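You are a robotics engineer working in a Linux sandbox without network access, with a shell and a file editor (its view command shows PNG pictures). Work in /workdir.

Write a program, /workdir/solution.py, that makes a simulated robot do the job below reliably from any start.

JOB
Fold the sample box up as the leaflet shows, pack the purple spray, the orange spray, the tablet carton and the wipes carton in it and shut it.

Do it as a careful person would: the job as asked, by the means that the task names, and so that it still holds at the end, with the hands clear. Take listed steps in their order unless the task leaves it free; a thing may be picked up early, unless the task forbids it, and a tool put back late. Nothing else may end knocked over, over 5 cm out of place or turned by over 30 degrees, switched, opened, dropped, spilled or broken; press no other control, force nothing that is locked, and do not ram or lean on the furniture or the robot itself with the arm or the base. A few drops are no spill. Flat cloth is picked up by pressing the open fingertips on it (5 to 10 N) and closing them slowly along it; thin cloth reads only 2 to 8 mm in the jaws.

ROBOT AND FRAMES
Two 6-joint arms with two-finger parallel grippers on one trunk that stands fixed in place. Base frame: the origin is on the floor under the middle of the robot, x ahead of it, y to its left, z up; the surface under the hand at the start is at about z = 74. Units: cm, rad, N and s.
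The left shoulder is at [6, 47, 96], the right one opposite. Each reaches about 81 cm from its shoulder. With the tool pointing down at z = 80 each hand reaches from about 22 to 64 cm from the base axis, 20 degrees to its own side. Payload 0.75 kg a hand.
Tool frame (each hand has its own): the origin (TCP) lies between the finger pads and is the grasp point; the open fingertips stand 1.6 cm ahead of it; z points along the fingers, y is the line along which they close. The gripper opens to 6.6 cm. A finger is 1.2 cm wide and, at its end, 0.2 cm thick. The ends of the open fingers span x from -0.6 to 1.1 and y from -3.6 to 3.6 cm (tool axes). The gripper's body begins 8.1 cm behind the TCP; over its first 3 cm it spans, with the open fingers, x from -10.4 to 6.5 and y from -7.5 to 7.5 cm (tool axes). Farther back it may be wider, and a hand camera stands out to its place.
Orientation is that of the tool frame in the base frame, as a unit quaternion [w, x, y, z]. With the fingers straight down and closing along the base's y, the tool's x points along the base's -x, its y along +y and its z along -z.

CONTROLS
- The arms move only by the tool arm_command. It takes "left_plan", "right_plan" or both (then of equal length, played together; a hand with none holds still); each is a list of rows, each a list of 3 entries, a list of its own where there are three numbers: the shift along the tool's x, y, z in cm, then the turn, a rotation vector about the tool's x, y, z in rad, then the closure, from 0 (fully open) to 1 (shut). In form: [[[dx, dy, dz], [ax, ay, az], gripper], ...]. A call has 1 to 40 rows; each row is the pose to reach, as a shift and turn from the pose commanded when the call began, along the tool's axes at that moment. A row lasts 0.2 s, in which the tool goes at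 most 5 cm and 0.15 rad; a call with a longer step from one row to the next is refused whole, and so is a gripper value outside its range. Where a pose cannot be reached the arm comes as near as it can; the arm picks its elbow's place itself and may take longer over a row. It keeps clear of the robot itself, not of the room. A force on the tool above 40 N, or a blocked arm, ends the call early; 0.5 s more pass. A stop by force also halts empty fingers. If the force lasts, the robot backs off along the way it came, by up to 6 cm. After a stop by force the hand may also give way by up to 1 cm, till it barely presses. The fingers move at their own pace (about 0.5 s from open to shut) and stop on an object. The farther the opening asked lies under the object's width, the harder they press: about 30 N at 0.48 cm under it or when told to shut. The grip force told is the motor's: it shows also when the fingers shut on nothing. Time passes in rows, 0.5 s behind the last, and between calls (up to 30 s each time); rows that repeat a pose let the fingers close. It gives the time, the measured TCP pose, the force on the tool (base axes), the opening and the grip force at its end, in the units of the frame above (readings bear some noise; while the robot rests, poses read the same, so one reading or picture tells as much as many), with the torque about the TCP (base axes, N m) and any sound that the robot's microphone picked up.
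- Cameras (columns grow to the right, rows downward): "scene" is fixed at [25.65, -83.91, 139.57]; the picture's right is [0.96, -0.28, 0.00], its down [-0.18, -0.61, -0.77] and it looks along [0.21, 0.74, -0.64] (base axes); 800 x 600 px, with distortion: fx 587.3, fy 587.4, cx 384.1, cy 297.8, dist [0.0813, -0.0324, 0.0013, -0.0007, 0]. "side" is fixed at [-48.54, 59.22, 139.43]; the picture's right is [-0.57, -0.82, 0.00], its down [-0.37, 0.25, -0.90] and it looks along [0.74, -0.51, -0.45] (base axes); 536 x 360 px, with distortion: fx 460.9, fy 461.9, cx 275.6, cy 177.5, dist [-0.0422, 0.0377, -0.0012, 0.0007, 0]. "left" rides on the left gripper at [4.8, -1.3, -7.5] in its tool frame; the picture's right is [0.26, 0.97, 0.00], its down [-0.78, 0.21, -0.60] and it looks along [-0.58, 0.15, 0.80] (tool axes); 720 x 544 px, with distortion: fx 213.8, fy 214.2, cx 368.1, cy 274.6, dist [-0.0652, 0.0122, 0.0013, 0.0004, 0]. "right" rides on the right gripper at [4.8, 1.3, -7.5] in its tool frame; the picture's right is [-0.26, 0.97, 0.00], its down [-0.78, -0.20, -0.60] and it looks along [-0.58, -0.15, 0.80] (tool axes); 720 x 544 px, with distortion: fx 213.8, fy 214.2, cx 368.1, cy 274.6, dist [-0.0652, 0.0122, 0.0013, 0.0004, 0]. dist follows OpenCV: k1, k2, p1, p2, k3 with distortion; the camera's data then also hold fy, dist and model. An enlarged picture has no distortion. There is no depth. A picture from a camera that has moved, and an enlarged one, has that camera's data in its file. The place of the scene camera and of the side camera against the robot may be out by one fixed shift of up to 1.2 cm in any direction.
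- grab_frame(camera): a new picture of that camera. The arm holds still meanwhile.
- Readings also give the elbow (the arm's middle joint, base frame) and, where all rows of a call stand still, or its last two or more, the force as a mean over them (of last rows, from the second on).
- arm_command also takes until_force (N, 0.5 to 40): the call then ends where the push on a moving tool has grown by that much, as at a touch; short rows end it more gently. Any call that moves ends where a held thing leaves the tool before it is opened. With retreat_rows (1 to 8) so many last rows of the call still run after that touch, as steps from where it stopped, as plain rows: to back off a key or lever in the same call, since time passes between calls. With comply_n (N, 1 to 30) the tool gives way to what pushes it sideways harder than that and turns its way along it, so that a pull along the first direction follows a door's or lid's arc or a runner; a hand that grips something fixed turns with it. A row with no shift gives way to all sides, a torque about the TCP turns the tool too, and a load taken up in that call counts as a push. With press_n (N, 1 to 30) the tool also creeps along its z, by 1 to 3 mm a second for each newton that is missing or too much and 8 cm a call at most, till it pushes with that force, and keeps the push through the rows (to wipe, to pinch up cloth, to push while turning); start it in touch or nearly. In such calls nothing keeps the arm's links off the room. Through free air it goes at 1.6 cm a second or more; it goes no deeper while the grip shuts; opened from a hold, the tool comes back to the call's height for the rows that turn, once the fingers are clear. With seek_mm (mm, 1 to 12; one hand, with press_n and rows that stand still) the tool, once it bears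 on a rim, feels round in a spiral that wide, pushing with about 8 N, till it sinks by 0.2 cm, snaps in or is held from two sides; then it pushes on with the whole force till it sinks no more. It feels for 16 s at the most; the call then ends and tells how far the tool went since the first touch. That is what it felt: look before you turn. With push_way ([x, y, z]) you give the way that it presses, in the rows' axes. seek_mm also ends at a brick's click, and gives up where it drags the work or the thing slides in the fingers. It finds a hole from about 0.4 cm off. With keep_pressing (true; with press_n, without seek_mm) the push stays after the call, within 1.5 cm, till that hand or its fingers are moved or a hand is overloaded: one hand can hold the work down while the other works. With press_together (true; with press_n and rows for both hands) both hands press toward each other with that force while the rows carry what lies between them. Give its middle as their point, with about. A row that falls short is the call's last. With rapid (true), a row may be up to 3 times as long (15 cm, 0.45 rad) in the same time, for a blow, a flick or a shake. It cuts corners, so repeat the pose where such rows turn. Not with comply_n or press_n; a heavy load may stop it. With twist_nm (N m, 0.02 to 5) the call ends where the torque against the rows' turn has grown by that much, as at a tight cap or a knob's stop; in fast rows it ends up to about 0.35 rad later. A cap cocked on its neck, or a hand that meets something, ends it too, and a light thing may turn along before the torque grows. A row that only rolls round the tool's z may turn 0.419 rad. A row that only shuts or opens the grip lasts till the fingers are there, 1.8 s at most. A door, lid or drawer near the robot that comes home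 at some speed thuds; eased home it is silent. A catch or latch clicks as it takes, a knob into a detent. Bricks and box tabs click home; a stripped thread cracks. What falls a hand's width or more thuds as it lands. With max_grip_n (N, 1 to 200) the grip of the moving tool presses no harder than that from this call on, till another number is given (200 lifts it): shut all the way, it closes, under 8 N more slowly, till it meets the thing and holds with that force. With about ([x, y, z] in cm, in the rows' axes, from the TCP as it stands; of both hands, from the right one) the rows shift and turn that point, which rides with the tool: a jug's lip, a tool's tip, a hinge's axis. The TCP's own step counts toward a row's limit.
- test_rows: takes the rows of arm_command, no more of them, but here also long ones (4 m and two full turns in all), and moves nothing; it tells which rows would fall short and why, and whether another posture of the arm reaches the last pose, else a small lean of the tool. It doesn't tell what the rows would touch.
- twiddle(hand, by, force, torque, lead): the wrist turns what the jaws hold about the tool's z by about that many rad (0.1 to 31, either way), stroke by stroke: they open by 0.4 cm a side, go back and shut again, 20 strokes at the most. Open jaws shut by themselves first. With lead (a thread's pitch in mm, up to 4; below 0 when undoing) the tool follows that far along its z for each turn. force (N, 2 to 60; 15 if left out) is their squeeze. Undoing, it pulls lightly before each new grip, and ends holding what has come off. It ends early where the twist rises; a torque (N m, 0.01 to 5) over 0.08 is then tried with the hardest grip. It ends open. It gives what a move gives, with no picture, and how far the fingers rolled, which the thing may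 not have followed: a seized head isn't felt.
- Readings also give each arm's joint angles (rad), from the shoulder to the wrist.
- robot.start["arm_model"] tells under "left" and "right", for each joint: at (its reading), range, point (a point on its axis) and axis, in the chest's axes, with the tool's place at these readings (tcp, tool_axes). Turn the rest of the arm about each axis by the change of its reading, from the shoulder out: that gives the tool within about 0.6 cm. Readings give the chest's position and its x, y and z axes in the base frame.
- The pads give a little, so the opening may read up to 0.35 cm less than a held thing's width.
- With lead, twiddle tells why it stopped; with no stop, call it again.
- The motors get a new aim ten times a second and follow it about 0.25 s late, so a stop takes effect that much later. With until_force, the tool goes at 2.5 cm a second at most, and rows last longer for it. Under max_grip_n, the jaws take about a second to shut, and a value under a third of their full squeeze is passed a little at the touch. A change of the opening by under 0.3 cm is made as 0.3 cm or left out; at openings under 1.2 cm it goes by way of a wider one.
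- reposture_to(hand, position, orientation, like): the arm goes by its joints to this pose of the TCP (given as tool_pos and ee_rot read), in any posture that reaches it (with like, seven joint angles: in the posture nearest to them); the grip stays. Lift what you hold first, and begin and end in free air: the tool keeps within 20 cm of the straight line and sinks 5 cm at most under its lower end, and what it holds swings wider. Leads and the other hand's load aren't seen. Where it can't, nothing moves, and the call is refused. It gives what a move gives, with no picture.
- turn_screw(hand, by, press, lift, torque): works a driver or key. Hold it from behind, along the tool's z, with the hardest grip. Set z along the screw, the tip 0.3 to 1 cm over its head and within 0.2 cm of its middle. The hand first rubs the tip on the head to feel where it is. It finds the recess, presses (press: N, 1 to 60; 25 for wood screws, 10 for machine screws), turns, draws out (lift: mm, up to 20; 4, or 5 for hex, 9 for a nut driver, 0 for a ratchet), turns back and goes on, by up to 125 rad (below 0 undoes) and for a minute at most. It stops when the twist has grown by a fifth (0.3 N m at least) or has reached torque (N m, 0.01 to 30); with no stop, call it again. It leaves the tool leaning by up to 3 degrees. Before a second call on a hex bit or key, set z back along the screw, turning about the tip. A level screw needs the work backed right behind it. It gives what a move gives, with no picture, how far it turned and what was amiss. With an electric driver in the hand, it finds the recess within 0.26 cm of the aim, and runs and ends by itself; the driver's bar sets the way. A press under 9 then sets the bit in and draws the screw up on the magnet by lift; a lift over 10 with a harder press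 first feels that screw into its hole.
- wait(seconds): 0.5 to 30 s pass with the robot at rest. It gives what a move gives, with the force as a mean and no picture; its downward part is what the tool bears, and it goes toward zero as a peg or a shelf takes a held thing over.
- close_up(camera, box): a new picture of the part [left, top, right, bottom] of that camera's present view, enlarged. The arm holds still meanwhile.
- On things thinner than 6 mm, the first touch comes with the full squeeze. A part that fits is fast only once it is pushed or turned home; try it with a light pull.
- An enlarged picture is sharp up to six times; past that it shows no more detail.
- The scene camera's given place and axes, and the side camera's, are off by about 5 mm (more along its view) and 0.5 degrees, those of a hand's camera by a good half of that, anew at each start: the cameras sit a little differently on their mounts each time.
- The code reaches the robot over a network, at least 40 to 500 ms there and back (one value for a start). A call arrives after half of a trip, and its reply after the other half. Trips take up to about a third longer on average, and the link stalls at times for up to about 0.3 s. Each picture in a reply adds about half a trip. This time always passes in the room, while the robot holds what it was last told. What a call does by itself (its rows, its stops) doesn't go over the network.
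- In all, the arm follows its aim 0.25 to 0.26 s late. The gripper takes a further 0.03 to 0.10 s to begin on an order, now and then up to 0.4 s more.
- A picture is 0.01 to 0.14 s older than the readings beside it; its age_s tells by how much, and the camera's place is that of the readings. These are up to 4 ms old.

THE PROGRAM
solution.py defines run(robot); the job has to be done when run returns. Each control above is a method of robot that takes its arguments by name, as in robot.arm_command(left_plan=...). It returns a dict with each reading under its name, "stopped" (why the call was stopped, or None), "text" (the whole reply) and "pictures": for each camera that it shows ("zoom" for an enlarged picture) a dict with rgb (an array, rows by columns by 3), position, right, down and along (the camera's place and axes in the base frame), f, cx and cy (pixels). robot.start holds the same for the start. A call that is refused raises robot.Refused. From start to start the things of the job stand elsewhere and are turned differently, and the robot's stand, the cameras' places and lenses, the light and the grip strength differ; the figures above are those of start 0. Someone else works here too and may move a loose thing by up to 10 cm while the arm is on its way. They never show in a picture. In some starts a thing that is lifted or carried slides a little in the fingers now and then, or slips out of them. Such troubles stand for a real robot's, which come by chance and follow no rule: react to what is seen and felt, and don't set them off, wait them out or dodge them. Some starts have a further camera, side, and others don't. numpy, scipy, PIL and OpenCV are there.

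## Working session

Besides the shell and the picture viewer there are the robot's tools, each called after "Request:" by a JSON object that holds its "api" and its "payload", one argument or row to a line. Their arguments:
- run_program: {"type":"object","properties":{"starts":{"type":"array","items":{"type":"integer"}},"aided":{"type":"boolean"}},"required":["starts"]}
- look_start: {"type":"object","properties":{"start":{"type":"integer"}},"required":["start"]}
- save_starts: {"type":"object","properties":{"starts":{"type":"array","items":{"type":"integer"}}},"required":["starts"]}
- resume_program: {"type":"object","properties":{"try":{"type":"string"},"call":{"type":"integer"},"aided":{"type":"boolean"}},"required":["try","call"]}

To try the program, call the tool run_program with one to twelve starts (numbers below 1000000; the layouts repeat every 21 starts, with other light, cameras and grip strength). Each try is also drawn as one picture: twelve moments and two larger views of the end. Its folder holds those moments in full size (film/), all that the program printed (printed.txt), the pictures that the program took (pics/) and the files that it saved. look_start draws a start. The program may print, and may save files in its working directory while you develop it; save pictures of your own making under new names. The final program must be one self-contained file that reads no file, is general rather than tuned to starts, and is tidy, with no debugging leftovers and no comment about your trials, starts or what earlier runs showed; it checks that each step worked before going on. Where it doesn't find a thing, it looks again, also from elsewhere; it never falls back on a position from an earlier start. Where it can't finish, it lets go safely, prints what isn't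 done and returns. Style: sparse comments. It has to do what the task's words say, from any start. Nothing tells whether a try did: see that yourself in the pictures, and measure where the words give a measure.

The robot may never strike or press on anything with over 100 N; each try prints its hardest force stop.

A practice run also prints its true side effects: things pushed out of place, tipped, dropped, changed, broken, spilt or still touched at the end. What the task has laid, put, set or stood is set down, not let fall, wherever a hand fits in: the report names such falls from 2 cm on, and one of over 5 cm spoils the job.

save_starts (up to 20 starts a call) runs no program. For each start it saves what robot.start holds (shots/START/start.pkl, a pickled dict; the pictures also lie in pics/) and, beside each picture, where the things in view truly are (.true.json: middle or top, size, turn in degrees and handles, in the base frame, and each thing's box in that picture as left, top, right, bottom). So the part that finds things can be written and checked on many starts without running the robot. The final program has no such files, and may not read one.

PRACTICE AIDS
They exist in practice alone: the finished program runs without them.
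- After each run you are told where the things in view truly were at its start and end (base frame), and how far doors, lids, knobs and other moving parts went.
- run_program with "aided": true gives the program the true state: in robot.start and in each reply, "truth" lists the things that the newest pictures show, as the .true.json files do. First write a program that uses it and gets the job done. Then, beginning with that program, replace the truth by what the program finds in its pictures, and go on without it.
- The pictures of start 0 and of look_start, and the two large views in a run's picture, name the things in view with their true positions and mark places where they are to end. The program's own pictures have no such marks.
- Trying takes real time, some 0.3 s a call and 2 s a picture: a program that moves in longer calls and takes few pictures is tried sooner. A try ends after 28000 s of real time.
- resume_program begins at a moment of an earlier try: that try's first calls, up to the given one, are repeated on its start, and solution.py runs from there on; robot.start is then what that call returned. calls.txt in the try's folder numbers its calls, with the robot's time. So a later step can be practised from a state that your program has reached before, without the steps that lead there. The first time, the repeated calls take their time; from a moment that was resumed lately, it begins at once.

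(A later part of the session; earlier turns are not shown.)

```bash
cd /workdir; cat src/j_fold.py
```

```text
# ---------------------------------------------------------------- folding

class Folder(Worker):
    tabs_home, lid_home, pushed = False, False, 0

    def angle(self, *names):
        return sum(self.plan.box.angles[name] for name in names)

    @staticmethod
    def ears(side):
        return ['fore ear' + side[-1], 'rear ear' + side[-1]]

    def stroke(self, name, spots, goal):
        """Roll a flap toward the angle goal, as far as one stroke goes."""
        def options():
            strokes = [Stroke(self.plan.box, [name], goal, along) for along in spots]
            return [stroke.option(0.1 * rank + (lean / (12 if stroke.flat else 30)) ** 2, lean, side)
                    for rank, stroke in enumerate(strokes) for lean in LEANS for side in (1, -1)]

        hand, option, *_ = self.prepare(options)
        dip, go = (-3.0, -3.7, -2.3)[len(self.plan.failed) % 3], self.plan.go
        stroke = Stroke(self.plan.box, [name], goal, *option.args, dip)
        peak = self.plan.peak(hand, self.plan.box.poses([stroke.pressed(*key) for key in stroke.course]))
        stroke.extra = np.clip(33 - self.plan.caution - peak, -5, 6)
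        self.worked = [name] + self.ears(name) * bool(name in SIDES and stroke.bent > 135)
        note(f'stroke {hand} {name} {option.args} plan {stroke.bent:.0f} peak {peak:.0f} dip {dip}') #DEBUG
        (self.peel if stroke.flat else self.roll_on)(hand, stroke)
        note(f'  op {self.body.opening(hand)}({stroke.course[-1][2]:.2f}) {self.body.squeeze(hand):.0f}N', [name]) #DEBUG
        self.body.arm[hand].want = self.body.arm[hand].want._replace(w=self.body.opening(hand))
        go(hand, stroke.way_out(self.body.opening(hand)), max_grip_n=200)
        self.let_up(hand)
        self.see(hand, {name: max(rest_of(stroke.bent), stroke.start)})
        if self.angle(name) < min(stroke.start + 3, 7):
            self.plan.failed.append(self.chosen)
        return stroke.bent

    def peel(self, hand, stroke):
        """The outer fingertip slides along the table into the flat flap's edge; the hand rolls once the grip has built up."""
        self.come_down(hand, stroke.beside(0.7))
        self.feel(hand, [stroke.beside(0.7)])
        stroke.foot = stroke.foot - stroke.out * 0.4
        self.plan.go(hand, [stroke.beside(gap, 2) for gap in (1.1, 0, 0)] + [stroke.pressed(0, stroke.level, OPEN)], step=0.4)
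        self.plan.go(hand, [stroke.pressed(*key)._replace(w=stroke.lengths[0] - 0.2) for key in stroke.course[:1] * 9 + stroke.course],
                     max_grip_n=min(12.5, 0.62 * (PIN_FORCE - 1 + stroke.extra)))

    def roll_on(self, hand, stroke):
        """The outer finger comes under the raised flap; the grip is light till the flap stands steeply between the fingers."""
        near = stroke.pose(stroke.level, stroke.course[0][2] + 0.2)
        self.press(hand, near, PIN_FORCE + stroke.extra, stroke.pose(stroke.level, OPEN))
        # as the jaws close about their middle, the pin takes the card along
        stroke.foot = stroke.foot + stroke.out * 0.1
        early = [stroke.pressed(*key, 0.6) for key in stroke.course if key[0] - key[1] < 70]
        late = [stroke.pressed(*key, 0.2) for key in stroke.course[len(early):]]
        for poses, grip in ((early[:1] * 7 + early, 5.5), (late, 28)):
            if poses:
                self.plan.go(hand, poses, max_grip_n=grip)

    def raise_flap(self, name, spots, low, high, most=MOST_BENT):
        """Bend a crease farther and farther, up to most, till it rests between low and high degrees."""
        wanted, self.plan.failed, utmost = (low + high) / 2, [], 0
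        goal = min(wanted / SET + YIELD, MOST_BENT - 6)
        for _ in range(14):
            if self.angle(name) >= low or utmost == 2:
                break
            if (self.attempt(self.stroke, name, spots, goal) or 0) > goal - 3:
                utmost += goal == most
                goal = min(goal + (wanted - self.angle(name)) / SET, most)
        if self.angle(name) < low - 15:
            raise Trouble(f'the {name} does not stay up')

    def sweep_ear(self, ear):
        """One hand holds the floor down while the other takes the ear round."""
        def options():
            ways = itertools.product((0, 15, 30, 45), (14, 24, 34, 42), (0, 12), (1, -1))
            return [option for heading, lean, *more in ways for option in Sweep(ear, heading, lean, *more).options(
                self.plan.box, ((lean - 30) / 12) ** 2 + abs(heading - 20) / 30)]

        end = PANELS[ear].out[1]
        spots = [(0, -end * 4), (-np.sign(PANELS[ear].hinge[0]) * 4, -end * 3), (0, -end * 7), (0, 0)]
        choice = self.prepare(options, HANDS, lambda: floor_holds(spots), [ear])
        before, self.worked = self.plan.box, [PANELS[ear].parent, ear]
        angles, poses = choice.option.args.course(before, 22)
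        note(f'sweep {choice.hand} {ear} cost {choice.option.cost:.2f} h{choice.option.args.heading} {np.degrees(np.arctan(choice.option.args.slant))}', [ear, PANELS[ear].parent]) #DEBUG
        self.hold_down(choice)
        self.come_down(choice.hand, poses[0], 0.3)
        self.plan.go(choice.hand, poses, step=1.0)
        note('  bent', self.worked) #DEBUG
        self.plan.go(choice.hand, [pose for pose, angle in zip(poses, angles) if angle > 72][::-1], step=1.5)
        self.let_up(choice.hand)
        self.let_up(other(choice.hand))
        self.see(choice.hand, {ear: 90})
        if np.linalg.norm(self.plan.box.origin - before.origin) > 1.2 or abs(self.plan.box.yaw - before.yaw) > 4:
            raise Stopped(f'the box has slid while the {ear} was folded')
        return True

    def fold_ear(self, ear):
        """An ear that has only caught on the floor looks folded too, so it counts only after a clean sweep."""
        self.plan.failed, sweeps = [], 0
        for _ in range(8):
            if self.attempt(self.sweep_ear, ear):
                sweeps += 1
                if self.angle(ear) > (84, 80, 70)[min(sweeps, 3) - 1]:
                    return
        raise Trouble(f'the {ear} does not stay in')

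    def straighten(self, side, tilt):
        """Pinch a side wall, with the fingers leaning inward by tilt."""
        hand, option, *_ = self.prepare(lambda: self.wall_grips(side[-1], tilt))
        grip, self.worked = option.poses[0], [side] + self.ears(side) * bool(self.angle('front') < 80)
        note(f'straighten {hand} {side}') #DEBUG
        self.come_down(hand, grip)
        self.plan.go(hand, [grip, grip._replace(w=0.0), grip._replace(w=0.0), grip], max_grip_n=200)
        self.let_up(hand)
        note('  eased', SIDES + WINGS) #DEBUG
        self.see(hand, {side: 89 + 0.7 * min(tilt, 0)})

    def prise_front(self):
        """One hand lifts the box by a side wall, so that the other gets a finger under the front flap."""
        def options():
            return [Prise(along * sign, lean, side).option((lean / 30) ** 2 + (8 - along) / 3, mark)
                    for mark, sign in (('+', 1), ('-', -1)) for along in (8.0, 2.5) for lean in LEANS[:7] for side in (1, -1)]

        choice = self.prepare(options, HANDS, lambda: wall_grips('+-', 0))
        hand, holder, poses, go = choice.hand, other(choice.hand), choice.option.args.poses, self.plan.go
        self.worked = FRONT_CHAIN + SIDES
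        note(f'prise {hand} {choice.hold.team} {choice.option.args.along} {choice.option.args.lean}') #DEBUG
        self.come_down(hand, poses[0])
        go(hand, poses[:1])
        grip = choice.hold.poses[0]
        self.come_down(holder, grip)
        shut = grip._replace(w=0.0)
        go(holder, [grip, shut, shut, shifted(shut, UP * 2.8)], step=1.0, max_grip_n=200)
        go(hand, poses[1:2], step=0.7)
        go(holder, [shut, shut._replace(push=-UP * 14)], step=1.0)
        note('  down', FRONT_CHAIN + SIDES) #DEBUG
        go(hand, poses[2:], step=1.0)
        note('  up', FRONT_CHAIN + SIDES + FORE_EARS) #DEBUG
        go(hand, poses[-2:4:-1] + [shifted(poses[5], EY * 2.5)], step=1.5)
        self.let_up(hand)
        go(holder, [shut, grip, grip])
        self.let_up(holder)
        self.see(hand, {'front': rest_of(58)})

    def roll_front(self):
        """Take the front wall up and the inner wall over, and press it down till its tabs click."""
        def options():
            return [Roll(self.plan.box, 0, lean, side).option((lean / 30) ** 2) for lean in LEANS for side in (1, -1)]

        choice = self.prepare(options, HANDS, lambda: floor_holds([(0, -3), (0, -5.5), (4, -3), (-4, -3)]))
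        hand, chosen, go, stood = choice.hand, choice.option.args, self.plan.go, self.angle('front') > 84
        roll = Roll(self.plan.box, chosen.along, chosen.lean, chosen.side)
        self.worked, self.tabs_home, self.body.clicks = FRONT_CHAIN + SIDES, False, 0
        note(f'roll {hand} {chosen.lean}') #DEBUG
        self.hold_down(choice, PIN_FORCE)
        self.come_down(hand, roll.poses[0])
        for first in range(2, len(roll.poses), 5):
            go(hand, roll.poses[first:first + 5], step=1.0, max_grip_n=30)
            note(f'  op {self.body.opening(hand)} {self.body.squeeze(hand):.0f}N', FRONT_CHAIN) #DEBUG
        for _ in range(3):
            # rolling the pinch back lifts the tabs off the floor, on which they would jam
            go(hand, [roll.pinch(6)] * 4 + [roll.pinch(tilt) for tilt in (3, 0, -3, -5, -5)], max_grip_n=200)
            note(f'  pinch op {self.body.opening(hand)} {self.body.squeeze(hand):.0f}N', FRONT_CHAIN) #DEBUG
            if self.body.opening(hand) < 1.25:
                break
            go(hand, [roll.pinch(-5, w=2.6)] * 2 + [roll.pinch(6, w=2.6)])
        go(hand, [roll.pinch(0), roll.pinch(4)])
        go(hand, [roll.pinch(4)] * 3, max_grip_n=10)
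        for force, depth in ((13, 0), (17, 0.3), (19, 0.7), (19, 1.2)):
            go(hand, [shifted(roll.pinch(4), -UP * depth)._replace(push=-UP * force)] * 2)
            note(f'  seat op {self.body.opening(hand)} clicks {self.body.clicks}', FRONT_CHAIN) #DEBUG
            if self.body.clicks >= 2:
                self.count_locked()
                break
        tight = self.body.opening(hand) < 1.05
        go(hand, [shifted(roll.pinch(4, w=2.4), -UP * depth)] * 2, max_grip_n=200)
        self.let_up(hand)
        self.let_up(other(hand))
        self.see(hand, {} if self.tabs_home else {'front': 50, 'rim': 54, 'inner': 59})
        # a click can go unheard; a wall that lies tight and has twice stayed up when let go is locked too
        if stood and tight and self.angle('front') > 84:
            self.count_locked()

    def count_locked(self):
        self.worked, self.tabs_home = [], True
        self.plan.box = self.plan.box.folded({**LOCKED, **dict.fromkeys(SIDES + FORE_EARS, 90.0)})

    def front_locked(self):
        return self.tabs_home and self.angle('front') > 84 and self.angle('rim', 'inner') > 160

    def close_front(self):
        for side in SIDES:
            if self.angle(side) < 86:
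                self.attempt(self.straighten, side, 3)
        if self.angle('front') < 12:
            self.prise_front()
        else:
            self.roll_front()

    def spread_sides(self, degrees):
        """The lid's wings would land on side walls that lean inward."""
        for side in SIDES:
            self.attempt(self.straighten, side, -degrees)

    def lift_lid(self):
        """Bend the back wall's crease, so that it is the first to give when the lid is pushed."""
        def options():
            return [Lift(self.plan.box, mark, side, top, top - less).option(((88 - top) / scale) ** 2 + (top - less) / 30)
                    for mark, side, top, less in itertools.product('+-', (1, -1), (88, 78, 68), (62, 54, 46))]

        def holds():
            spots = [(0, -2), (-5, -1), (5, -1), (-5.5, 2), (5.5, 2)]
            ways, where = (wall_holds, self.plan.box) if self.plan.packed else (floor_holds, spots)
            return [hold._replace(team=top) for top in (88, 78, 68) for hold in ways(where, [{}, {'back': top, 'lid': 5}, {}])]

        scale = 8 if self.angle('back') < 10 else 2.5
        choice = self.prepare(options, HANDS, holds)
        hand, go = choice.hand, self.plan.go
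        lift, self.worked = Lift(self.plan.box, *choice.option.args), ['back', 'lid']
        note(f'lift {hand} {lift.args}') #DEBUG
        self.hold_down(choice)
        grip = shifted(lift.poses[0], 0)
        self.come_down(hand, grip._replace(w=2.5))
        go(hand, [grip._replace(w=2.5)] + [grip] * 5, max_grip_n=12)
        go(hand, lift.poses, step=1.5)
        note(f'  top op {self.body.opening(hand)}', self.worked + WINGS + REAR_EARS) #DEBUG
        loose = shifted(lift.poses[10], 0)._replace(w=2.5)
        go(hand, lift.poses[:9:-1], step=1.5)
        go(hand, [loose, loose, shifted(loose, -loose.R[:, 2] * 4)], step=1.5, max_grip_n=200)
        self.plan.box = self.plan.box.folded({'back': rest_of(lift.args[2]) - 15})
        self.let_up(hand)
        self.let_up(other(hand))
        self.see(hand)

    def push_lid(self):
        """The right hand takes the lid over and then backs the box; the left one tucks the flap in and presses the lid home."""
        choice = self.prepare(self.pushes, ['right'], self.tucks)
        go, chosen, tuck, poses = self.plan.go, choice.option.args, choice.hold.args, self.plan.box.poses
        push, self.worked = Push(self.plan.box, chosen.lean, chosen.side, chosen.tilt), LID_CHAIN
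        note(f'push {chosen.lean} {chosen.tilt} {tuck.lean} {tuck.tilt}', self.worked + WINGS + REAR_EARS) #DEBUG
        self.hold_down(choice)
        self.come_down('right', push.first)
        self.pushed += 1
        go('right', push.sweep(push.start, Push.AJAR), step=1.5)
        ajar = self.plan.box.folded(lid_state(Push.AJAR))
        gain = sum(view.cover(ajar) - view.cover(self.plan.box) for view in map(self.eyes.view, [*self.eyes.fixed, *HANDS]))
        note(f'  ajar {gain:.0f}', self.worked + WINGS + SIDES) #DEBUG
        if push.start < 90 and gain < 0:
            raise Stopped('the lid has not come over')
        self.plan.box = self.plan.box.folded({name: max(rest_of(ajar.angles[name]), self.angle(name)) for name in ('back', 'lid')})
        go('left', [shifted(tuck.rim, UP * 0.4), shifted(tuck.rim, [0, 3.5, 2.0]), tuck.ready])
        self.plan.nudge['left'] = 0.0
        go('left', tuck.catch, step=1.0)
        go('right', [push.place((-5.0, 12.0), -32, 0.0), push.behind(1.5, 8.0), push.behind(1.5), push.behind(0.3)], step=1.5)
        note('  caught', self.worked) #DEBUG
        trim = np.zeros(3)
        for keys in (tuck.keys[1:3], tuck.keys[3:]):
            way = [tuck.pose(*key) for key in keys]
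            for _ in range(3):
                self.body.move({'left': poses([pose._replace(p=pose.p + trim) for pose in way]),
                                'right': poses([push.behind(0.15, force=3.5)])}, step=0.5)
                way = way[-1:]
                short = np.minimum(way[0].p - self.plan.box.local(self.body.pose('left').p), 0) * [0, 1, 1]
                note(f'  tuck {short}', self.worked) #DEBUG
                if short.min() > -0.25:
                    break
                trim = trim + 0.7 * short
        self.body.move({'left': poses([tuck.on_lid(total, 4) for total in (169, 171, 174)]), 'right': poses([push.behind(0.3)])}, step=0.5)
        note('  rolled', self.worked) #DEBUG
        go('left', [tuck.on_lid(180, 7)], step=1.0)
        go('left', [tuck.on_lid(182, 12)] * 2)
        note(f'  pressed {self.too_high("left"):.2f}', self.worked + WINGS) #DEBUG
        self.lid_home = abs(self.too_high('left')) < 0.7
        go('right', [push.behind(2.0), push.behind(4.0, 14.0)])
        go('left', [tuck.on_lid(180), tuck.on_lid(180, gap=7)], step=1.0)
        self.plan.box = self.plan.box.folded({**lid_state(180), 'flap': 86})
        for hand in HANDS:
            self.plan.park(hand)
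        self.body.read(self.body.robot.wait(seconds=10))
        self.worked = ['lid']
        self.see('left')

    def fold(self):
        """The leaflet's steps up to the open box."""
        for side in SIDES:
            self.raise_flap(side, (0, 3, -3, 5.5, -5.5), 87, 101)
        for ear in FORE_EARS + REAR_EARS:
            self.fold_ear(ear)
        if not self.until(self.front_locked, self.close_front, 8):
            raise Trouble('the front wall does not lock')
        for wing in WINGS:
            self.raise_flap(wing, (0, 2, -2), 87, 99)
        # a flap that springs back this far rubs on the front wall, which is what keeps the lid shut
        self.raise_flap('flap', (0, 3, -3), 54, 68, 116)
        self.spread_sides(SPREAD)
        self.until(lambda: self.angle('back', 'lid') > 20, self.lift_lid, 4)
        if self.angle('back', 'lid') < 15:
            raise Trouble('the back wall does not stay up')

    def close_lid(self):
        self.worked = LID_CHAIN
        self.see(HANDS[0])
        if self.angle('back', 'lid') < 15:
            return self.lift_lid()
        if self.pushed:
            self.spread_sides(SPREAD + 3 * min(self.pushed, 2))
        self.push_lid()

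    def shut(self):
        if not self.until(lambda: self.lid_home and self.angle('back', 'lid') > 175, self.close_lid, 7):
            raise Trouble('the lid does not stay shut')
```

View /workdir/runs/123_start117/film.png

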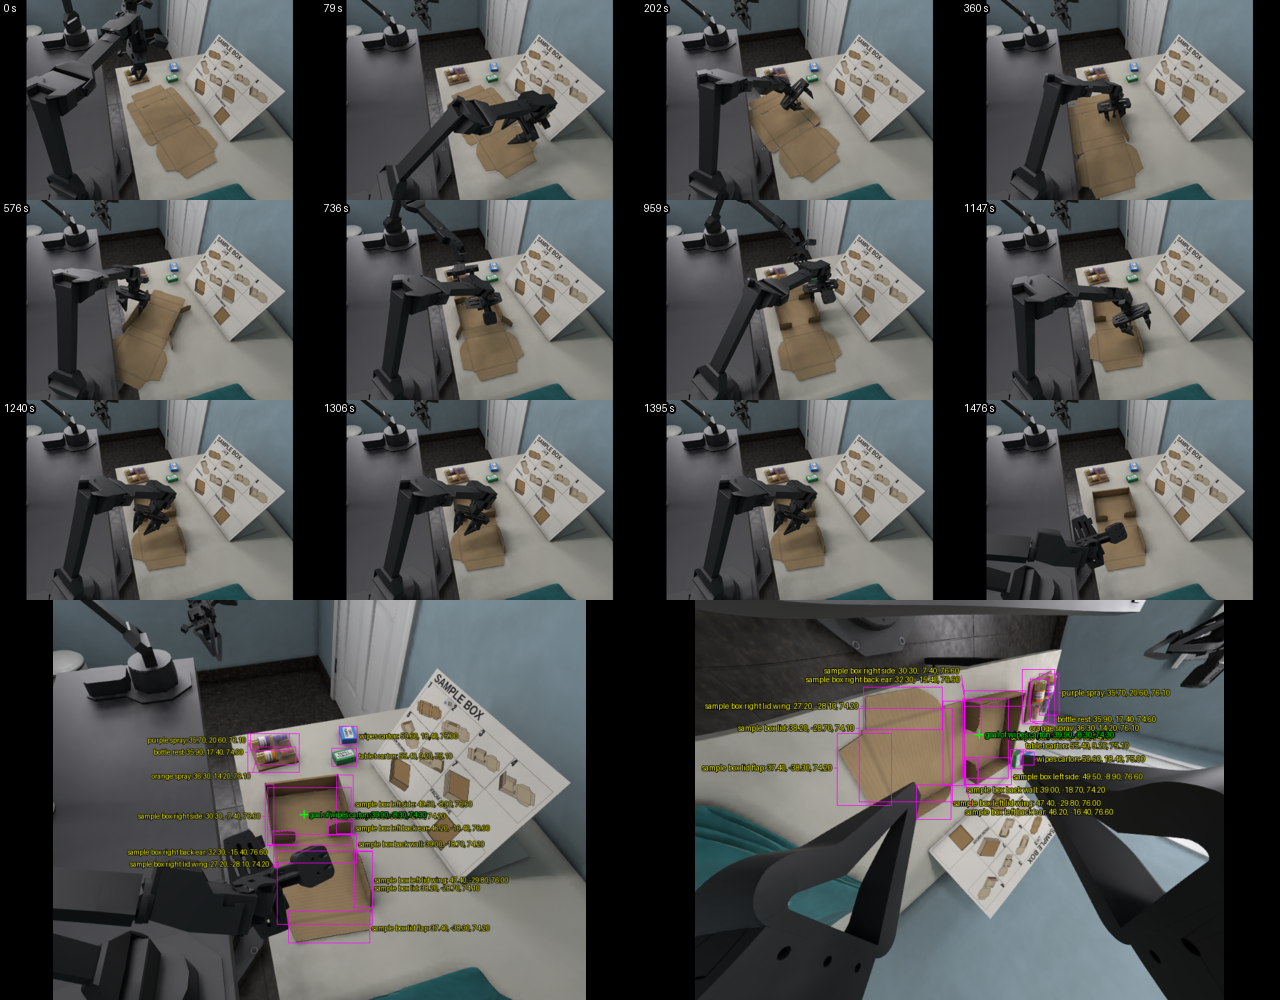

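```bash
cd /workdir; wc -l runs/123_start117/calls.txt; sed -n 1,5p runs/123_start117/calls.txt | cut -c1-300; awk 'NR>690' runs/123_start117/calls.txt | cut -c1-170 | head -130
```

```text
1401 runs/123_start117/calls.txt
1 0.5 s grab_frame
2 1.6 s reposture_to
3 1.6 s test_rows
4 4.8 s arm_command
5 4.8 s grab_frame
691 743.2 s test_rows
692 745.2 s arm_command
693 746.0 s reposture_to
694 746.0 s test_rows
695 752.5 s arm_command
696 752.6 s test_rows
697 755.1 s arm_command
698 755.2 s grab_frame
699 755.3 s close_up
700 756.9 s reposture_to
701 757.0 s test_rows
702 758.0 s arm_command
703 758.8 s reposture_to
704 758.9 s test_rows
705 759.8 s arm_command
706 759.9 s test_rows
707 761.4 s arm_command
708 761.5 s test_rows
709 762.9 s arm_command
710 763.0 s test_rows
711 764.3 s arm_command
712 764.4 s test_rows
713 765.9 s arm_command
714 766.0 s test_rows
715 772.4 s arm_command
716 772.4 s test_rows
717 775.2 s arm_command
718 775.2 s test_rows
719 776.4 s arm_command
720 776.4 s test_rows
721 778.4 s arm_command
722 778.5 s grab_frame
723 778.6 s close_up
724 780.2 s grab_frame
725 780.4 s grab_frame
726 782.6 s reposture_to
727 782.7 s test_rows
728 787.6 s arm_command
729 787.7 s test_rows
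730 792.0 s arm_command
731 792.8 s reposture_to
732 792.9 s test_rows
733 798.2 s arm_command
734 798.3 s test_rows
735 799.8 s arm_command
736 799.9 s grab_frame
737 800.0 s close_up
738 801.4 s reposture_to
739 801.5 s test_rows
740 802.4 s arm_command
741 803.2 s reposture_to
742 803.2 s test_rows
743 804.2 s arm_command
744 804.3 s test_rows
745 805.6 s arm_command
746 805.7 s test_rows
747 807.0 s arm_command
748 807.1 s test_rows
749 808.5 s arm_command
750 808.5 s test_rows
751 809.9 s arm_command
752 809.9 s test_rows
753 815.1 s arm_command
754 815.1 s test_rows
755 820.1 s arm_command
756 820.1 s test_rows
757 821.3 s arm_command
758 821.4 s test_rows
759 823.3 s arm_command
760 823.4 s grab_frame
761 823.5 s close_up
762 825.1 s grab_frame
763 825.3 s grab_frame
764 826.9 s reposture_to
765 827.0 s test_rows
766 832.1 s arm_command
767 832.2 s test_rows
768 836.3 s arm_command
769 837.1 s reposture_to
770 837.2 s test_rows
771 839.1 s arm_command
772 839.2 s grab_frame
773 839.3 s close_up
774 841.2 s reposture_to
775 841.2 s test_rows
776 842.2 s arm_command
777 842.9 s reposture_to
778 843.0 s test_rows
779 844.0 s arm_command
780 844.0 s test_rows
781 845.4 s arm_command
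782 845.4 s test_rows
783 846.8 s arm_command
784 846.8 s test_rows
785 848.2 s arm_command
786 848.2 s test_rows
787 849.7 s arm_command
788 849.8 s test_rows
789 856.7 s arm_command
790 856.8 s test_rows
791 859.5 s arm_command
792 859.6 s test_rows
793 860.7 s arm_command
794 860.8 s test_rows
795 862.7 s arm_command
796 862.8 s grab_frame
797 862.9 s close_up
798 864.9 s grab_frame
799 865.0 s grab_frame
800 867.1 s reposture_to
801 867.2 s test_rows
802 872.8 s arm_command
803 873.6 s reposture_to
804 873.6 s test_rows
805 876.9 s arm_command
806 876.9 s grab_frame
807 877.9 s reposture_to
808 877.9 s test_rows
809 878.9 s arm_command
810 878.9 s test_rows
811 880.5 s arm_command
812 880.6 s test_rows
813 883.7 s arm_command
814 883.7 s test_rows
815 884.9 s arm_command
816 884.9 s grab_frame
817 885.0 s close_up
818 887.4 s grab_frame
819 887.5 s grab_frame
820 889.4 s reposture_to
```

```bash
cd /workdir; awk '$2>1195 && $2<1300' runs/123_start117/calls.txt | grep -v test_rows | cut -c1-170; ls runs/123_start117/pics | grep png | sort -n | tail -70 | tr '\n' ' '; cat tmp/mont.py
```

```text
1101 1195.4 s close_up
1102 1196.6 s grab_frame
1103 1196.8 s grab_frame
1104 1198.9 s reposture_to
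1106 1201.1 s arm_command
1107 1201.1 s grab_frame
1108 1202.0 s reposture_to
1110 1203.1 s arm_command
1112 1204.5 s arm_command
1114 1206.1 s arm_command
1116 1207.5 s arm_command
1118 1212.9 s arm_command
1120 1214.5 s arm_command
1122 1216.3 s arm_command
1123 1216.4 s grab_frame
1124 1216.5 s close_up
1125 1217.3 s close_up
1126 1218.3 s grab_frame
1127 1218.5 s grab_frame
1128 1220.7 s reposture_to
1130 1222.9 s arm_command
1131 1223.0 s grab_frame
1132 1223.9 s reposture_to
1134 1224.9 s arm_command
1136 1226.3 s arm_command
1138 1227.9 s arm_command
1140 1229.3 s arm_command
1142 1234.7 s arm_command
1144 1236.3 s arm_command
1146 1238.2 s arm_command
1147 1238.2 s grab_frame
1148 1238.3 s close_up
1149 1239.3 s close_up
1150 1240.4 s grab_frame
1151 1240.5 s grab_frame
1152 1242.7 s reposture_to
1154 1244.9 s arm_command
1155 1244.9 s grab_frame
1156 1245.8 s reposture_to
1158 1246.8 s arm_command
1160 1248.3 s arm_command
1162 1249.9 s arm_command
1164 1251.3 s arm_command
1166 1256.7 s arm_command
1168 1258.3 s arm_command
1170 1260.1 s arm_command
1171 1260.2 s grab_frame
1172 1260.3 s close_up
1173 1261.1 s close_up
1174 1262.2 s grab_frame
1175 1262.5 s grab_frame
1176 1264.5 s reposture_to
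1178 1266.8 s arm_command
1179 1266.8 s grab_frame
1180 1267.7 s reposture_to
1182 1268.7 s arm_command
1184 1270.1 s arm_command
1186 1271.7 s arm_command
1188 1273.2 s arm_command
1190 1278.6 s arm_command
1192 1280.2 s arm_command
1194 1282.0 s arm_command
1195 1282.0 s grab_frame
1196 1282.2 s close_up
1197 1283.0 s close_up
1198 1284.1 s grab_frame
1199 1284.2 s grab_frame
1200 1286.3 s reposture_to
1202 1288.5 s arm_command
1203 1288.6 s grab_frame
1204 1289.5 s reposture_to
1206 1290.5 s arm_command
1208 1291.9 s arm_command
1210 1293.5 s arm_command
1212 1294.9 s arm_command
1163_right.png 1164_zoom.png 1165_zoom.png 1166_scene.png 1167_left.png 1171_right.png 1187_right.png 1188_zoom.png 1189_zoom.png 1190_scene.png 1191_left.png 1195_right.png 1211_right.png 1212_zoom.png 1213_zoom.png 1214_scene.png 1215_left.png 1219_right.png 1235_right.png 1236_zoom.png 1237_zoom.png 1238_scene.png 1239_left.png 1243_right.png 1259_right.png 1260_zoom.png 1261_zoom.png 1262_scene.png 1263_left.png 1267_right.png 1283_right.png 1284_zoom.png 1285_zoom.png 1286_scene.png 1287_left.png 1291_right.png 1307_right.png 1308_zoom.png 1309_zoom.png 1310_scene.png 1311_left.png 1315_right.png 1331_right.png 1332_zoom.png 1333_zoom.png 1334_scene.png 1335_left.png 1339_right.png 1355_right.png 1356_zoom.png 1357_zoom.png 1358_scene.png 1359_left.png 1363_right.png 1379_right.png 1380_zoom.png 1381_zoom.png 1382_scene.png 1383_left.png 1387_right.png 1403_right.png 1404_zoom.png 1405_zoom.png 1406_scene.png 1407_left.png 1413_right.png 1414_zoom.png 1430_right.png 1431_zoom.png 1432_zoom.png import sys,glob
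from tmp.d import *
d='runs/'+sys.argv[1]; pm=picmap(d); a,b=int(sys.argv[2]),int(sys.argv[3]); ims=[]
for c in sorted(pm):
    if a<=c<=b:
        im=cv2.imread(pm[c]); im=cv2.resize(im,(400,300)); cv2.putText(im,f'{c} '+pm[c].split('_')[-1],(5,18),0,0.6,(0,0,255),2); ims.append(im)
ims=ims[:12]
while len(ims)%3: ims.append(0*ims[0])
cv2.imwrite('tmp/mont.png',np.vstack([np.hstack(ims[i:i+3]) for i in range(0,len(ims),3)]))
```

```bash
cd /workdir; cat src/i_work.py; grep -n "class Stroke" -A95 src/g_moves.py
```

```text
# ---------------------------------------------------------------- working on the box

class Worker:
    """What folding and packing have in common: getting ready, pressing, moving the box and getting over a failed move."""

    def __init__(self, eyes):
        self.eyes, self.plan, self.body = eyes, eyes.plan, eyes.body
        self.chosen, self.worked = (HANDS[1], DOWN), []

    def see(self, hand, expected=()):
        """Look what has become of the creases that have been worked."""
        self.plan.box = self.plan.box.folded(dict(expected))
        self.eyes.look(hand, self.worked)
        self.worked = []

    def prepare(self, make_options, hands=HANDS, make_holds=lambda: None, unsure=()):
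        """Choose how to work, move the box if that helps, come over the place and look once more, also at the creases unsure."""
        self.eyes.watch_goods()
        self.plan.barred = []
        for drags_left in range(3, -3, -1):
            choice = self.plan.choose(make_options(), hands, make_holds(), drags_left > 0)
            if choice.place is not self.plan.box:
                self.drag(choice.place)
                self.plan.barred += [choice.place] * (drags_left < 3)
                continue
            before, self.chosen = self.plan.box, (choice.hand, choice.option.poses[0].R)
            if choice.hold:
                self.plan.come_over(other(choice.hand), choice.hold.poses[0])
            else:
                self.plan.park(other(choice.hand))
            self.plan.come_over(choice.hand, choice.option.poses[0])
            self.worked = list(unsure)
            self.see(choice.hand)
            if (np.linalg.norm(self.plan.box.origin - before.origin) < 1.0
                    and all(abs(self.plan.box.angles[name] - before.angles[name]) < 8 for name in unsure)):
                self.plan.come_over(choice.hand, choice.option.poses[0])
                if choice.hold:
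                    self.plan.come_over(other(choice.hand), choice.hold.poses[0])
                return choice
        raise Trouble('the box does not stay where it is put')

    def attempt(self, action, *args):
        """Do a step; if it goes wrong, get both hands clear and look again."""
        try:
            return action(*args)
        except Trouble as why:
            print(why)
            self.plan.platform += 1.5 * ("robot's body" in str(why))
            self.plan.caution = min(self.plan.caution + 0.7 * ('passed its limit' in str(why)), 4.0)
            self.plan.failed.append(self.chosen)
            for hand in (self.chosen[0], other(self.chosen[0])):
                self.get_clear(hand)
            self.see(self.chosen[0])

    def until(self, done, action, tries):
        self.plan.failed = []
        for _ in range(tries):
            if done():
                return True
            self.attempt(action)
        return done()

    def get_clear(self, hand):
        """Go back along the way that the hand has come, then up."""
        arm = self.body.arm[hand]
        trail = arm.trail
        for _ in range(4):
            self.body.rezero(hand)
            here = self.body.pose(hand)
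            apart = [np.linalg.norm(a.p - here.p) + 10 * angle_between(a, here) for a in trail]
            trail = trail[:np.argmin(apart)] if trail else []
            back = [here] + [a._replace(w=max(a.w, here.w), push=np.multiply(a.push, 0.5)) for a in trail[::-2]]
            try:
                return self.body.move({hand: back + [lifted(back[-1], TABLE + self.plan.clear_height())]})
            except Trouble as why:
                print(why)
            finally:
                arm.trail = []

    def come_down(self, hand, pose, stop=0.8):
        self.body.arm[hand].trail = []
        self.plan.go(hand, [self.plan.hover(pose), shifted(pose, UP * (stop + 1.5)), shifted(pose, UP * stop)], 3.0)

    def too_high(self, hand):
        """How much higher the fingertips are than they were asked to be."""
        want = self.body.arm[hand].want
        return hand_corners(self.body.pose(hand)._replace(w=want.w))[:, 2].min() - hand_corners(want)[:, 2].min()

    def astray(self, hand):
        """How far sideways the fingertips are from where they were asked to be."""
        here, want = self.body.pose(hand), self.body.arm[hand].want
        return (here.p - want.p + (here.R - want.R)[:, 2] * TIP_Z) * [1, 1, 0]

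    def feel(self, hand, way):
        """Go that way, feel for what is under its end and shift the hand's next poses to suit."""
        self.plan.go(hand, [shifted(pose, 0) for pose in way] + [way[-1]._replace(push=-UP * 7)], step=0.5)
        note(f'   miss {hand} {self.too_high(hand):.2f} {self.astray(hand)[:2]}') #DEBUG
        if self.too_high(hand) > 0.75:
            raise Stopped(f'the {hand} hand has come down on something')
        self.plan.nudge[hand] = np.clip(self.too_high(hand), -0.45, 0.45)

    def press(self, hand, pose, force, wide=None):
        """Press on the card under a pose; the hand may come down more widely open."""
        self.come_down(hand, wide or pose, 0.5 if wide else 0.8)
        self.feel(hand, [shifted(pose, UP * 0.3)] * 2 * bool(wide) + [pose])
        self.plan.go(hand, [pose._replace(push=-UP * force)], step=0.5)
        if self.too_high(hand) < -0.6:
            raise Stopped(f'there is no card under the {hand} hand')

    def hold_down(self, choice, force=HOLD_FORCE):
        self.press(other(choice.hand), choice.hold.poses[0], force)

    def let_up(self, hand):
        pose = self.body.arm[hand].want
        self.body.arm[hand].trail = []
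        self.body.move({hand: [shifted(pose, UP * 0.6), lifted(pose, TABLE + self.plan.clear_height())]}, 3.0)
        self.body.arm[hand].trail = []

    def wall_grips(self, marks, tilt):
        """In a box that holds goods the fingers open less widely and stay higher up."""
        return wall_grips(marks, tilt, *(2.6, 2.8) * bool(self.plan.packed))

    def drag(self, place):
        """Move the box by a raised wall or, as long as there is none, by pressing on its floor."""
        box, walls = self.plan.box, self.plan.raised_walls()
        grips = self.wall_grips(walls, -SPREAD * (box.angles['front'] > 80)) if walls else [
            Option((lean / 30) ** 2, [standing(UP * CARD, about(UP, spin) @ about(EY, lean) @ DOWN, 5.0)._replace(push=-UP * 9)], [{}])
            for spin, lean in itertools.product(range(0, 360, 45), LEANS)]
        options = [grip._replace(poses=[grip.poses[0], box.local_pose(place.poses(grip.poses)[0])]) for grip in grips]
        choice = self.plan.search(options, HANDS, None, [box], {})[1]
        if not choice:
            return self.plan.barred.append(place)
        hand, option, *_ = choice
        start, self.chosen = option.poses[0], (hand, option.poses[0].R)
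        self.plan.park(other(hand))
        self.plan.come_over(hand, start)
        self.see(hand)
        self.plan.come_over(hand, start)
        end = self.plan.box.local_pose(place.poses([start])[0])
        if walls:
            self.worked = ['side' + option.team] if self.plan.box.angles['front'] < 80 else []
            self.come_down(hand, start)
            self.plan.go(hand, [start] + [start._replace(w=0.0)] * 2 + [end._replace(w=0.0)] * 2 + [end] * 2, 1.5, max_grip_n=200)
        else:
            self.press(hand, start, 9)
            self.plan.go(hand, [end], step=1.0)
        self.plan.box = Box(place.x, place.y, place.yaw, self.plan.box.angles)
        self.let_up(hand)
        self.see(hand)
        note(f' drag {hand} to ({place.x:.1f},{place.y:.1f},{place.yaw:.0f})', ['side+', 'side-']) #DEBUG

    def pushes(self):
        return [Push(self.plan.box, lean, side, tilt).option((lean / 30) ** 2 + (tilt + 55) / 20)
                for lean in LEANS[:7] for side in (1, -1) for tilt in (-55, -45)]

    def tucks(self):
        return [Tuck(self.plan.box, lean, side, tilt).option((lean / 30) ** 2 + abs(tilt + 46) / 10)
                for lean in LEANS[:7] for side in (1, -1) for tilt in (-46, -54)]

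51:class Stroke(Section):
52-    """One finger pins the panel beside a crease; the other takes the flap's edge and the hand rolls over the pin."""
53-
54-    def __init__(self, box, chain, goal, along, lean=0, side=1, dip=-3.0):
55-        super().__init__(chain, along, lean, side)
56-        self.name, self.start = chain[0], box.angles[chain[0]]
57-        faces = self.faces(box.angles)
58-        self.flat, self.extra = self.start < 7, 0.0
59-        self.level = dip if self.flat else -1.6
60-        self.pin = np.array([max(faces[..., 0].max() + (0.1 if self.flat else 0.8) - OPEN - TIP_THICK, 0.45 - self.lengths[0]), CARD])
61-        self.course = self.plan_course(max(goal, self.start + 2.0))
62-        self.bent = self.course[-1][0]
63-
64-    def plan_course(self, goal):
65-        """(fold, tilt, opening) such that the edge never has to slide up the finger."""
66-        depth = self.reach(self.faces({self.name: self.start})[0, 0, -1], self.pin, self.level)[1][0]
67-        course, tilt = [], self.level
68-        for angle in np.linspace(self.start, goal, int((goal - self.start) / 4) + 2):
69-            faces = self.faces({self.name: angle})[0]
70-            span = faces[0, -1] - self.pin
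71-            left = depth * np.interp(angle - self.start, (0, 50), (1, 0.85))
72-            sticking = np.degrees(np.arctan2(span[1], span[0]) - np.arcsin(min(left / np.hypot(*span), 1)))
73-            if sticking > (31 if self.flat else 40 + 9 * (angle > 105)):
74-                break
75-            tilt = min(max(tilt, sticking, angle - 85), MOST_TILT)
76-            across, up = self.reach(faces, self.pin, tilt)
77-            if course and (across + FACE_LEAN * up)[up > 0].min(initial=9) < 0.5:
78-                break
79-            course.append((angle, tilt, self.width(faces, self.pin, tilt)))
80-        return course
81-
82-    def pose(self, tilt, w, force=0.0, inward=0.0):
83-        return self.place(self.pin, tilt, w)._replace(push=-UP * force - self.out * inward)
84-
85-    def beside(self, gap, force=0.0):
86-        """The outer fingertip stands on the table, that far from the flat flap's edge."""
87-        return self.place((self.lengths[0] + gap - OPEN - TIP_THICK, CARD), self.level, OPEN, force)
88-
89-    def pressed(self, angle, tilt, w, tighter=0.0):
90-        """The push is least while the hand rolls far over, where the arm's friction adds most to it."""
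91-        force = np.interp(angle, (70, 110), (PIN_FORCE - 1, 17)) + self.extra
92-        pose = self.pose(tilt, w, force, np.interp(angle, (20, 90), (3, 1.5)))
93-        return pose._replace(w=w - tighter)
94-
95-    def way_out(self, w):
96-        tilt = self.course[-1][1]
97-        if self.bent < 100:
98-            return [self.pose(tilt, min(w + more, OPEN), 12) for more in (0.3, 0.6, 0.9)]
99-        return [self.pose(tilt, max(w, 4.0), 10), self.pose(min(tilt, 26), OPEN, 6)]
100-
101-    def option(self, cost, lean, side):
102-        self.lean, self.side = lean, side
103-        keys = [(self.start, self.level, OPEN), self.course[len(self.course) // 2], self.course[-1]]
104-        return Option(cost, [self.pressed(*key) for key in keys] + self.way_out(self.course[-1][2])[-1:],
105-                      [{self.name: a} for a in [key[0] for key in keys] + [max(rest_of(self.bent), self.start)]],
106-                      [self.name, PANELS[self.name].parent], self.foot + self.out * self.pin[0], (self.along, lean, side))
107-
108-
109-class Prise(Section):
110-    """The outer finger, leaning back like a ramp, slips under the front flap and lifts it."""
111-    TILT, DEPTH, RAMP = -40, 1.6, 54
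112-
113-    def __init__(self, along, lean, side):
114-        super().__init__(FRONT_CHAIN, along, lean, side)
115-        self.states = [{'front': a, 'rim': min(a / 2, 12), 'inner': min(a / 2, 12)} for a in np.linspace(7, 58, 13)]
116-        tips = [np.array([11.2, 0.15]), np.array([9.3, 0.15])]
117-        for state in self.states:
118-            steep = max(sum(state.values()), self.RAMP)
119-            tips.append(self.faces(state)[-1, 0, -1] - self.DEPTH * np.array([cosd(steep), sind(steep)]) + [0.16, -0.13])
120-        self.poses = [self.place(tip, self.TILT, 5.0, finger=1) for tip in tips]
121-        self.states = [{}, {}] + self.states
122-
123-    def option(self, cost, team):
124-        keys = [0, 1, 8, -1]
125-        return Option(cost, [self.poses[k] for k in keys], [self.states[k] for k in keys], FRONT_CHAIN, None, self, team=team)
126-
127-
128-class Roll(Section):
129-    """The inner finger takes the inner wall over; the outer one follows behind the front wall, at the gap."""
130-    # front fold, top fold, tilt, depth, gap, least opening, push
131-    KEYS = [(55, 25, -26, 1.6, -9, 0.3, 6), (86, 34, -24, 1.5, -9, 4.7, 6), (85, 64, -22, 1.3, 0.6, 6.0, 12),
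132-            (84, 95, -16, 1.2, 0.6, 4.7, 13), (86, 122, -4, 1.2, 0.3, 0.3, 14), (89, 150, 5, 1.2, 0, 0.3, 8), (91, 180, 5, 1.2, 0, 0.3, 0)]
133-
134-    def __init__(self, box, along, lean, side):
135-        super().__init__(FRONT_CHAIN, along, lean, side)
136-        front, top = box.angles['front'], box.angles['rim'] + box.angles['inner']
137-        if top < 68:
138-            keys = [(front, top, -26, 1.5, -9, 0.3, 0)] + [key for key in self.KEYS if key[0] + key[1] > front + top + 15]
139-            self.states = [self.state(front, top)]
140-            self.poses = [shifted(self.over(*keys[0]), self.out * 1.2)]
141-        else:
142-            top = min(top, 140)
143-            keys = [(86, top, np.interp(top, (68, 122), (-34, -10)), 1.2, 0.2, 0.3, 0)] + [key for key in self.KEYS if key[1] > top + 5]
144-            self.states = [self.state(a, top) for a in (front, *np.linspace(front, 86, 5))]
145-            self.poses = [self.behind(state, 1.5 * (k == 0)) for k, state in enumerate(self.states)]
146-        for f in np.linspace(0, len(keys) - 1, 5 * len(keys) - 4):
```

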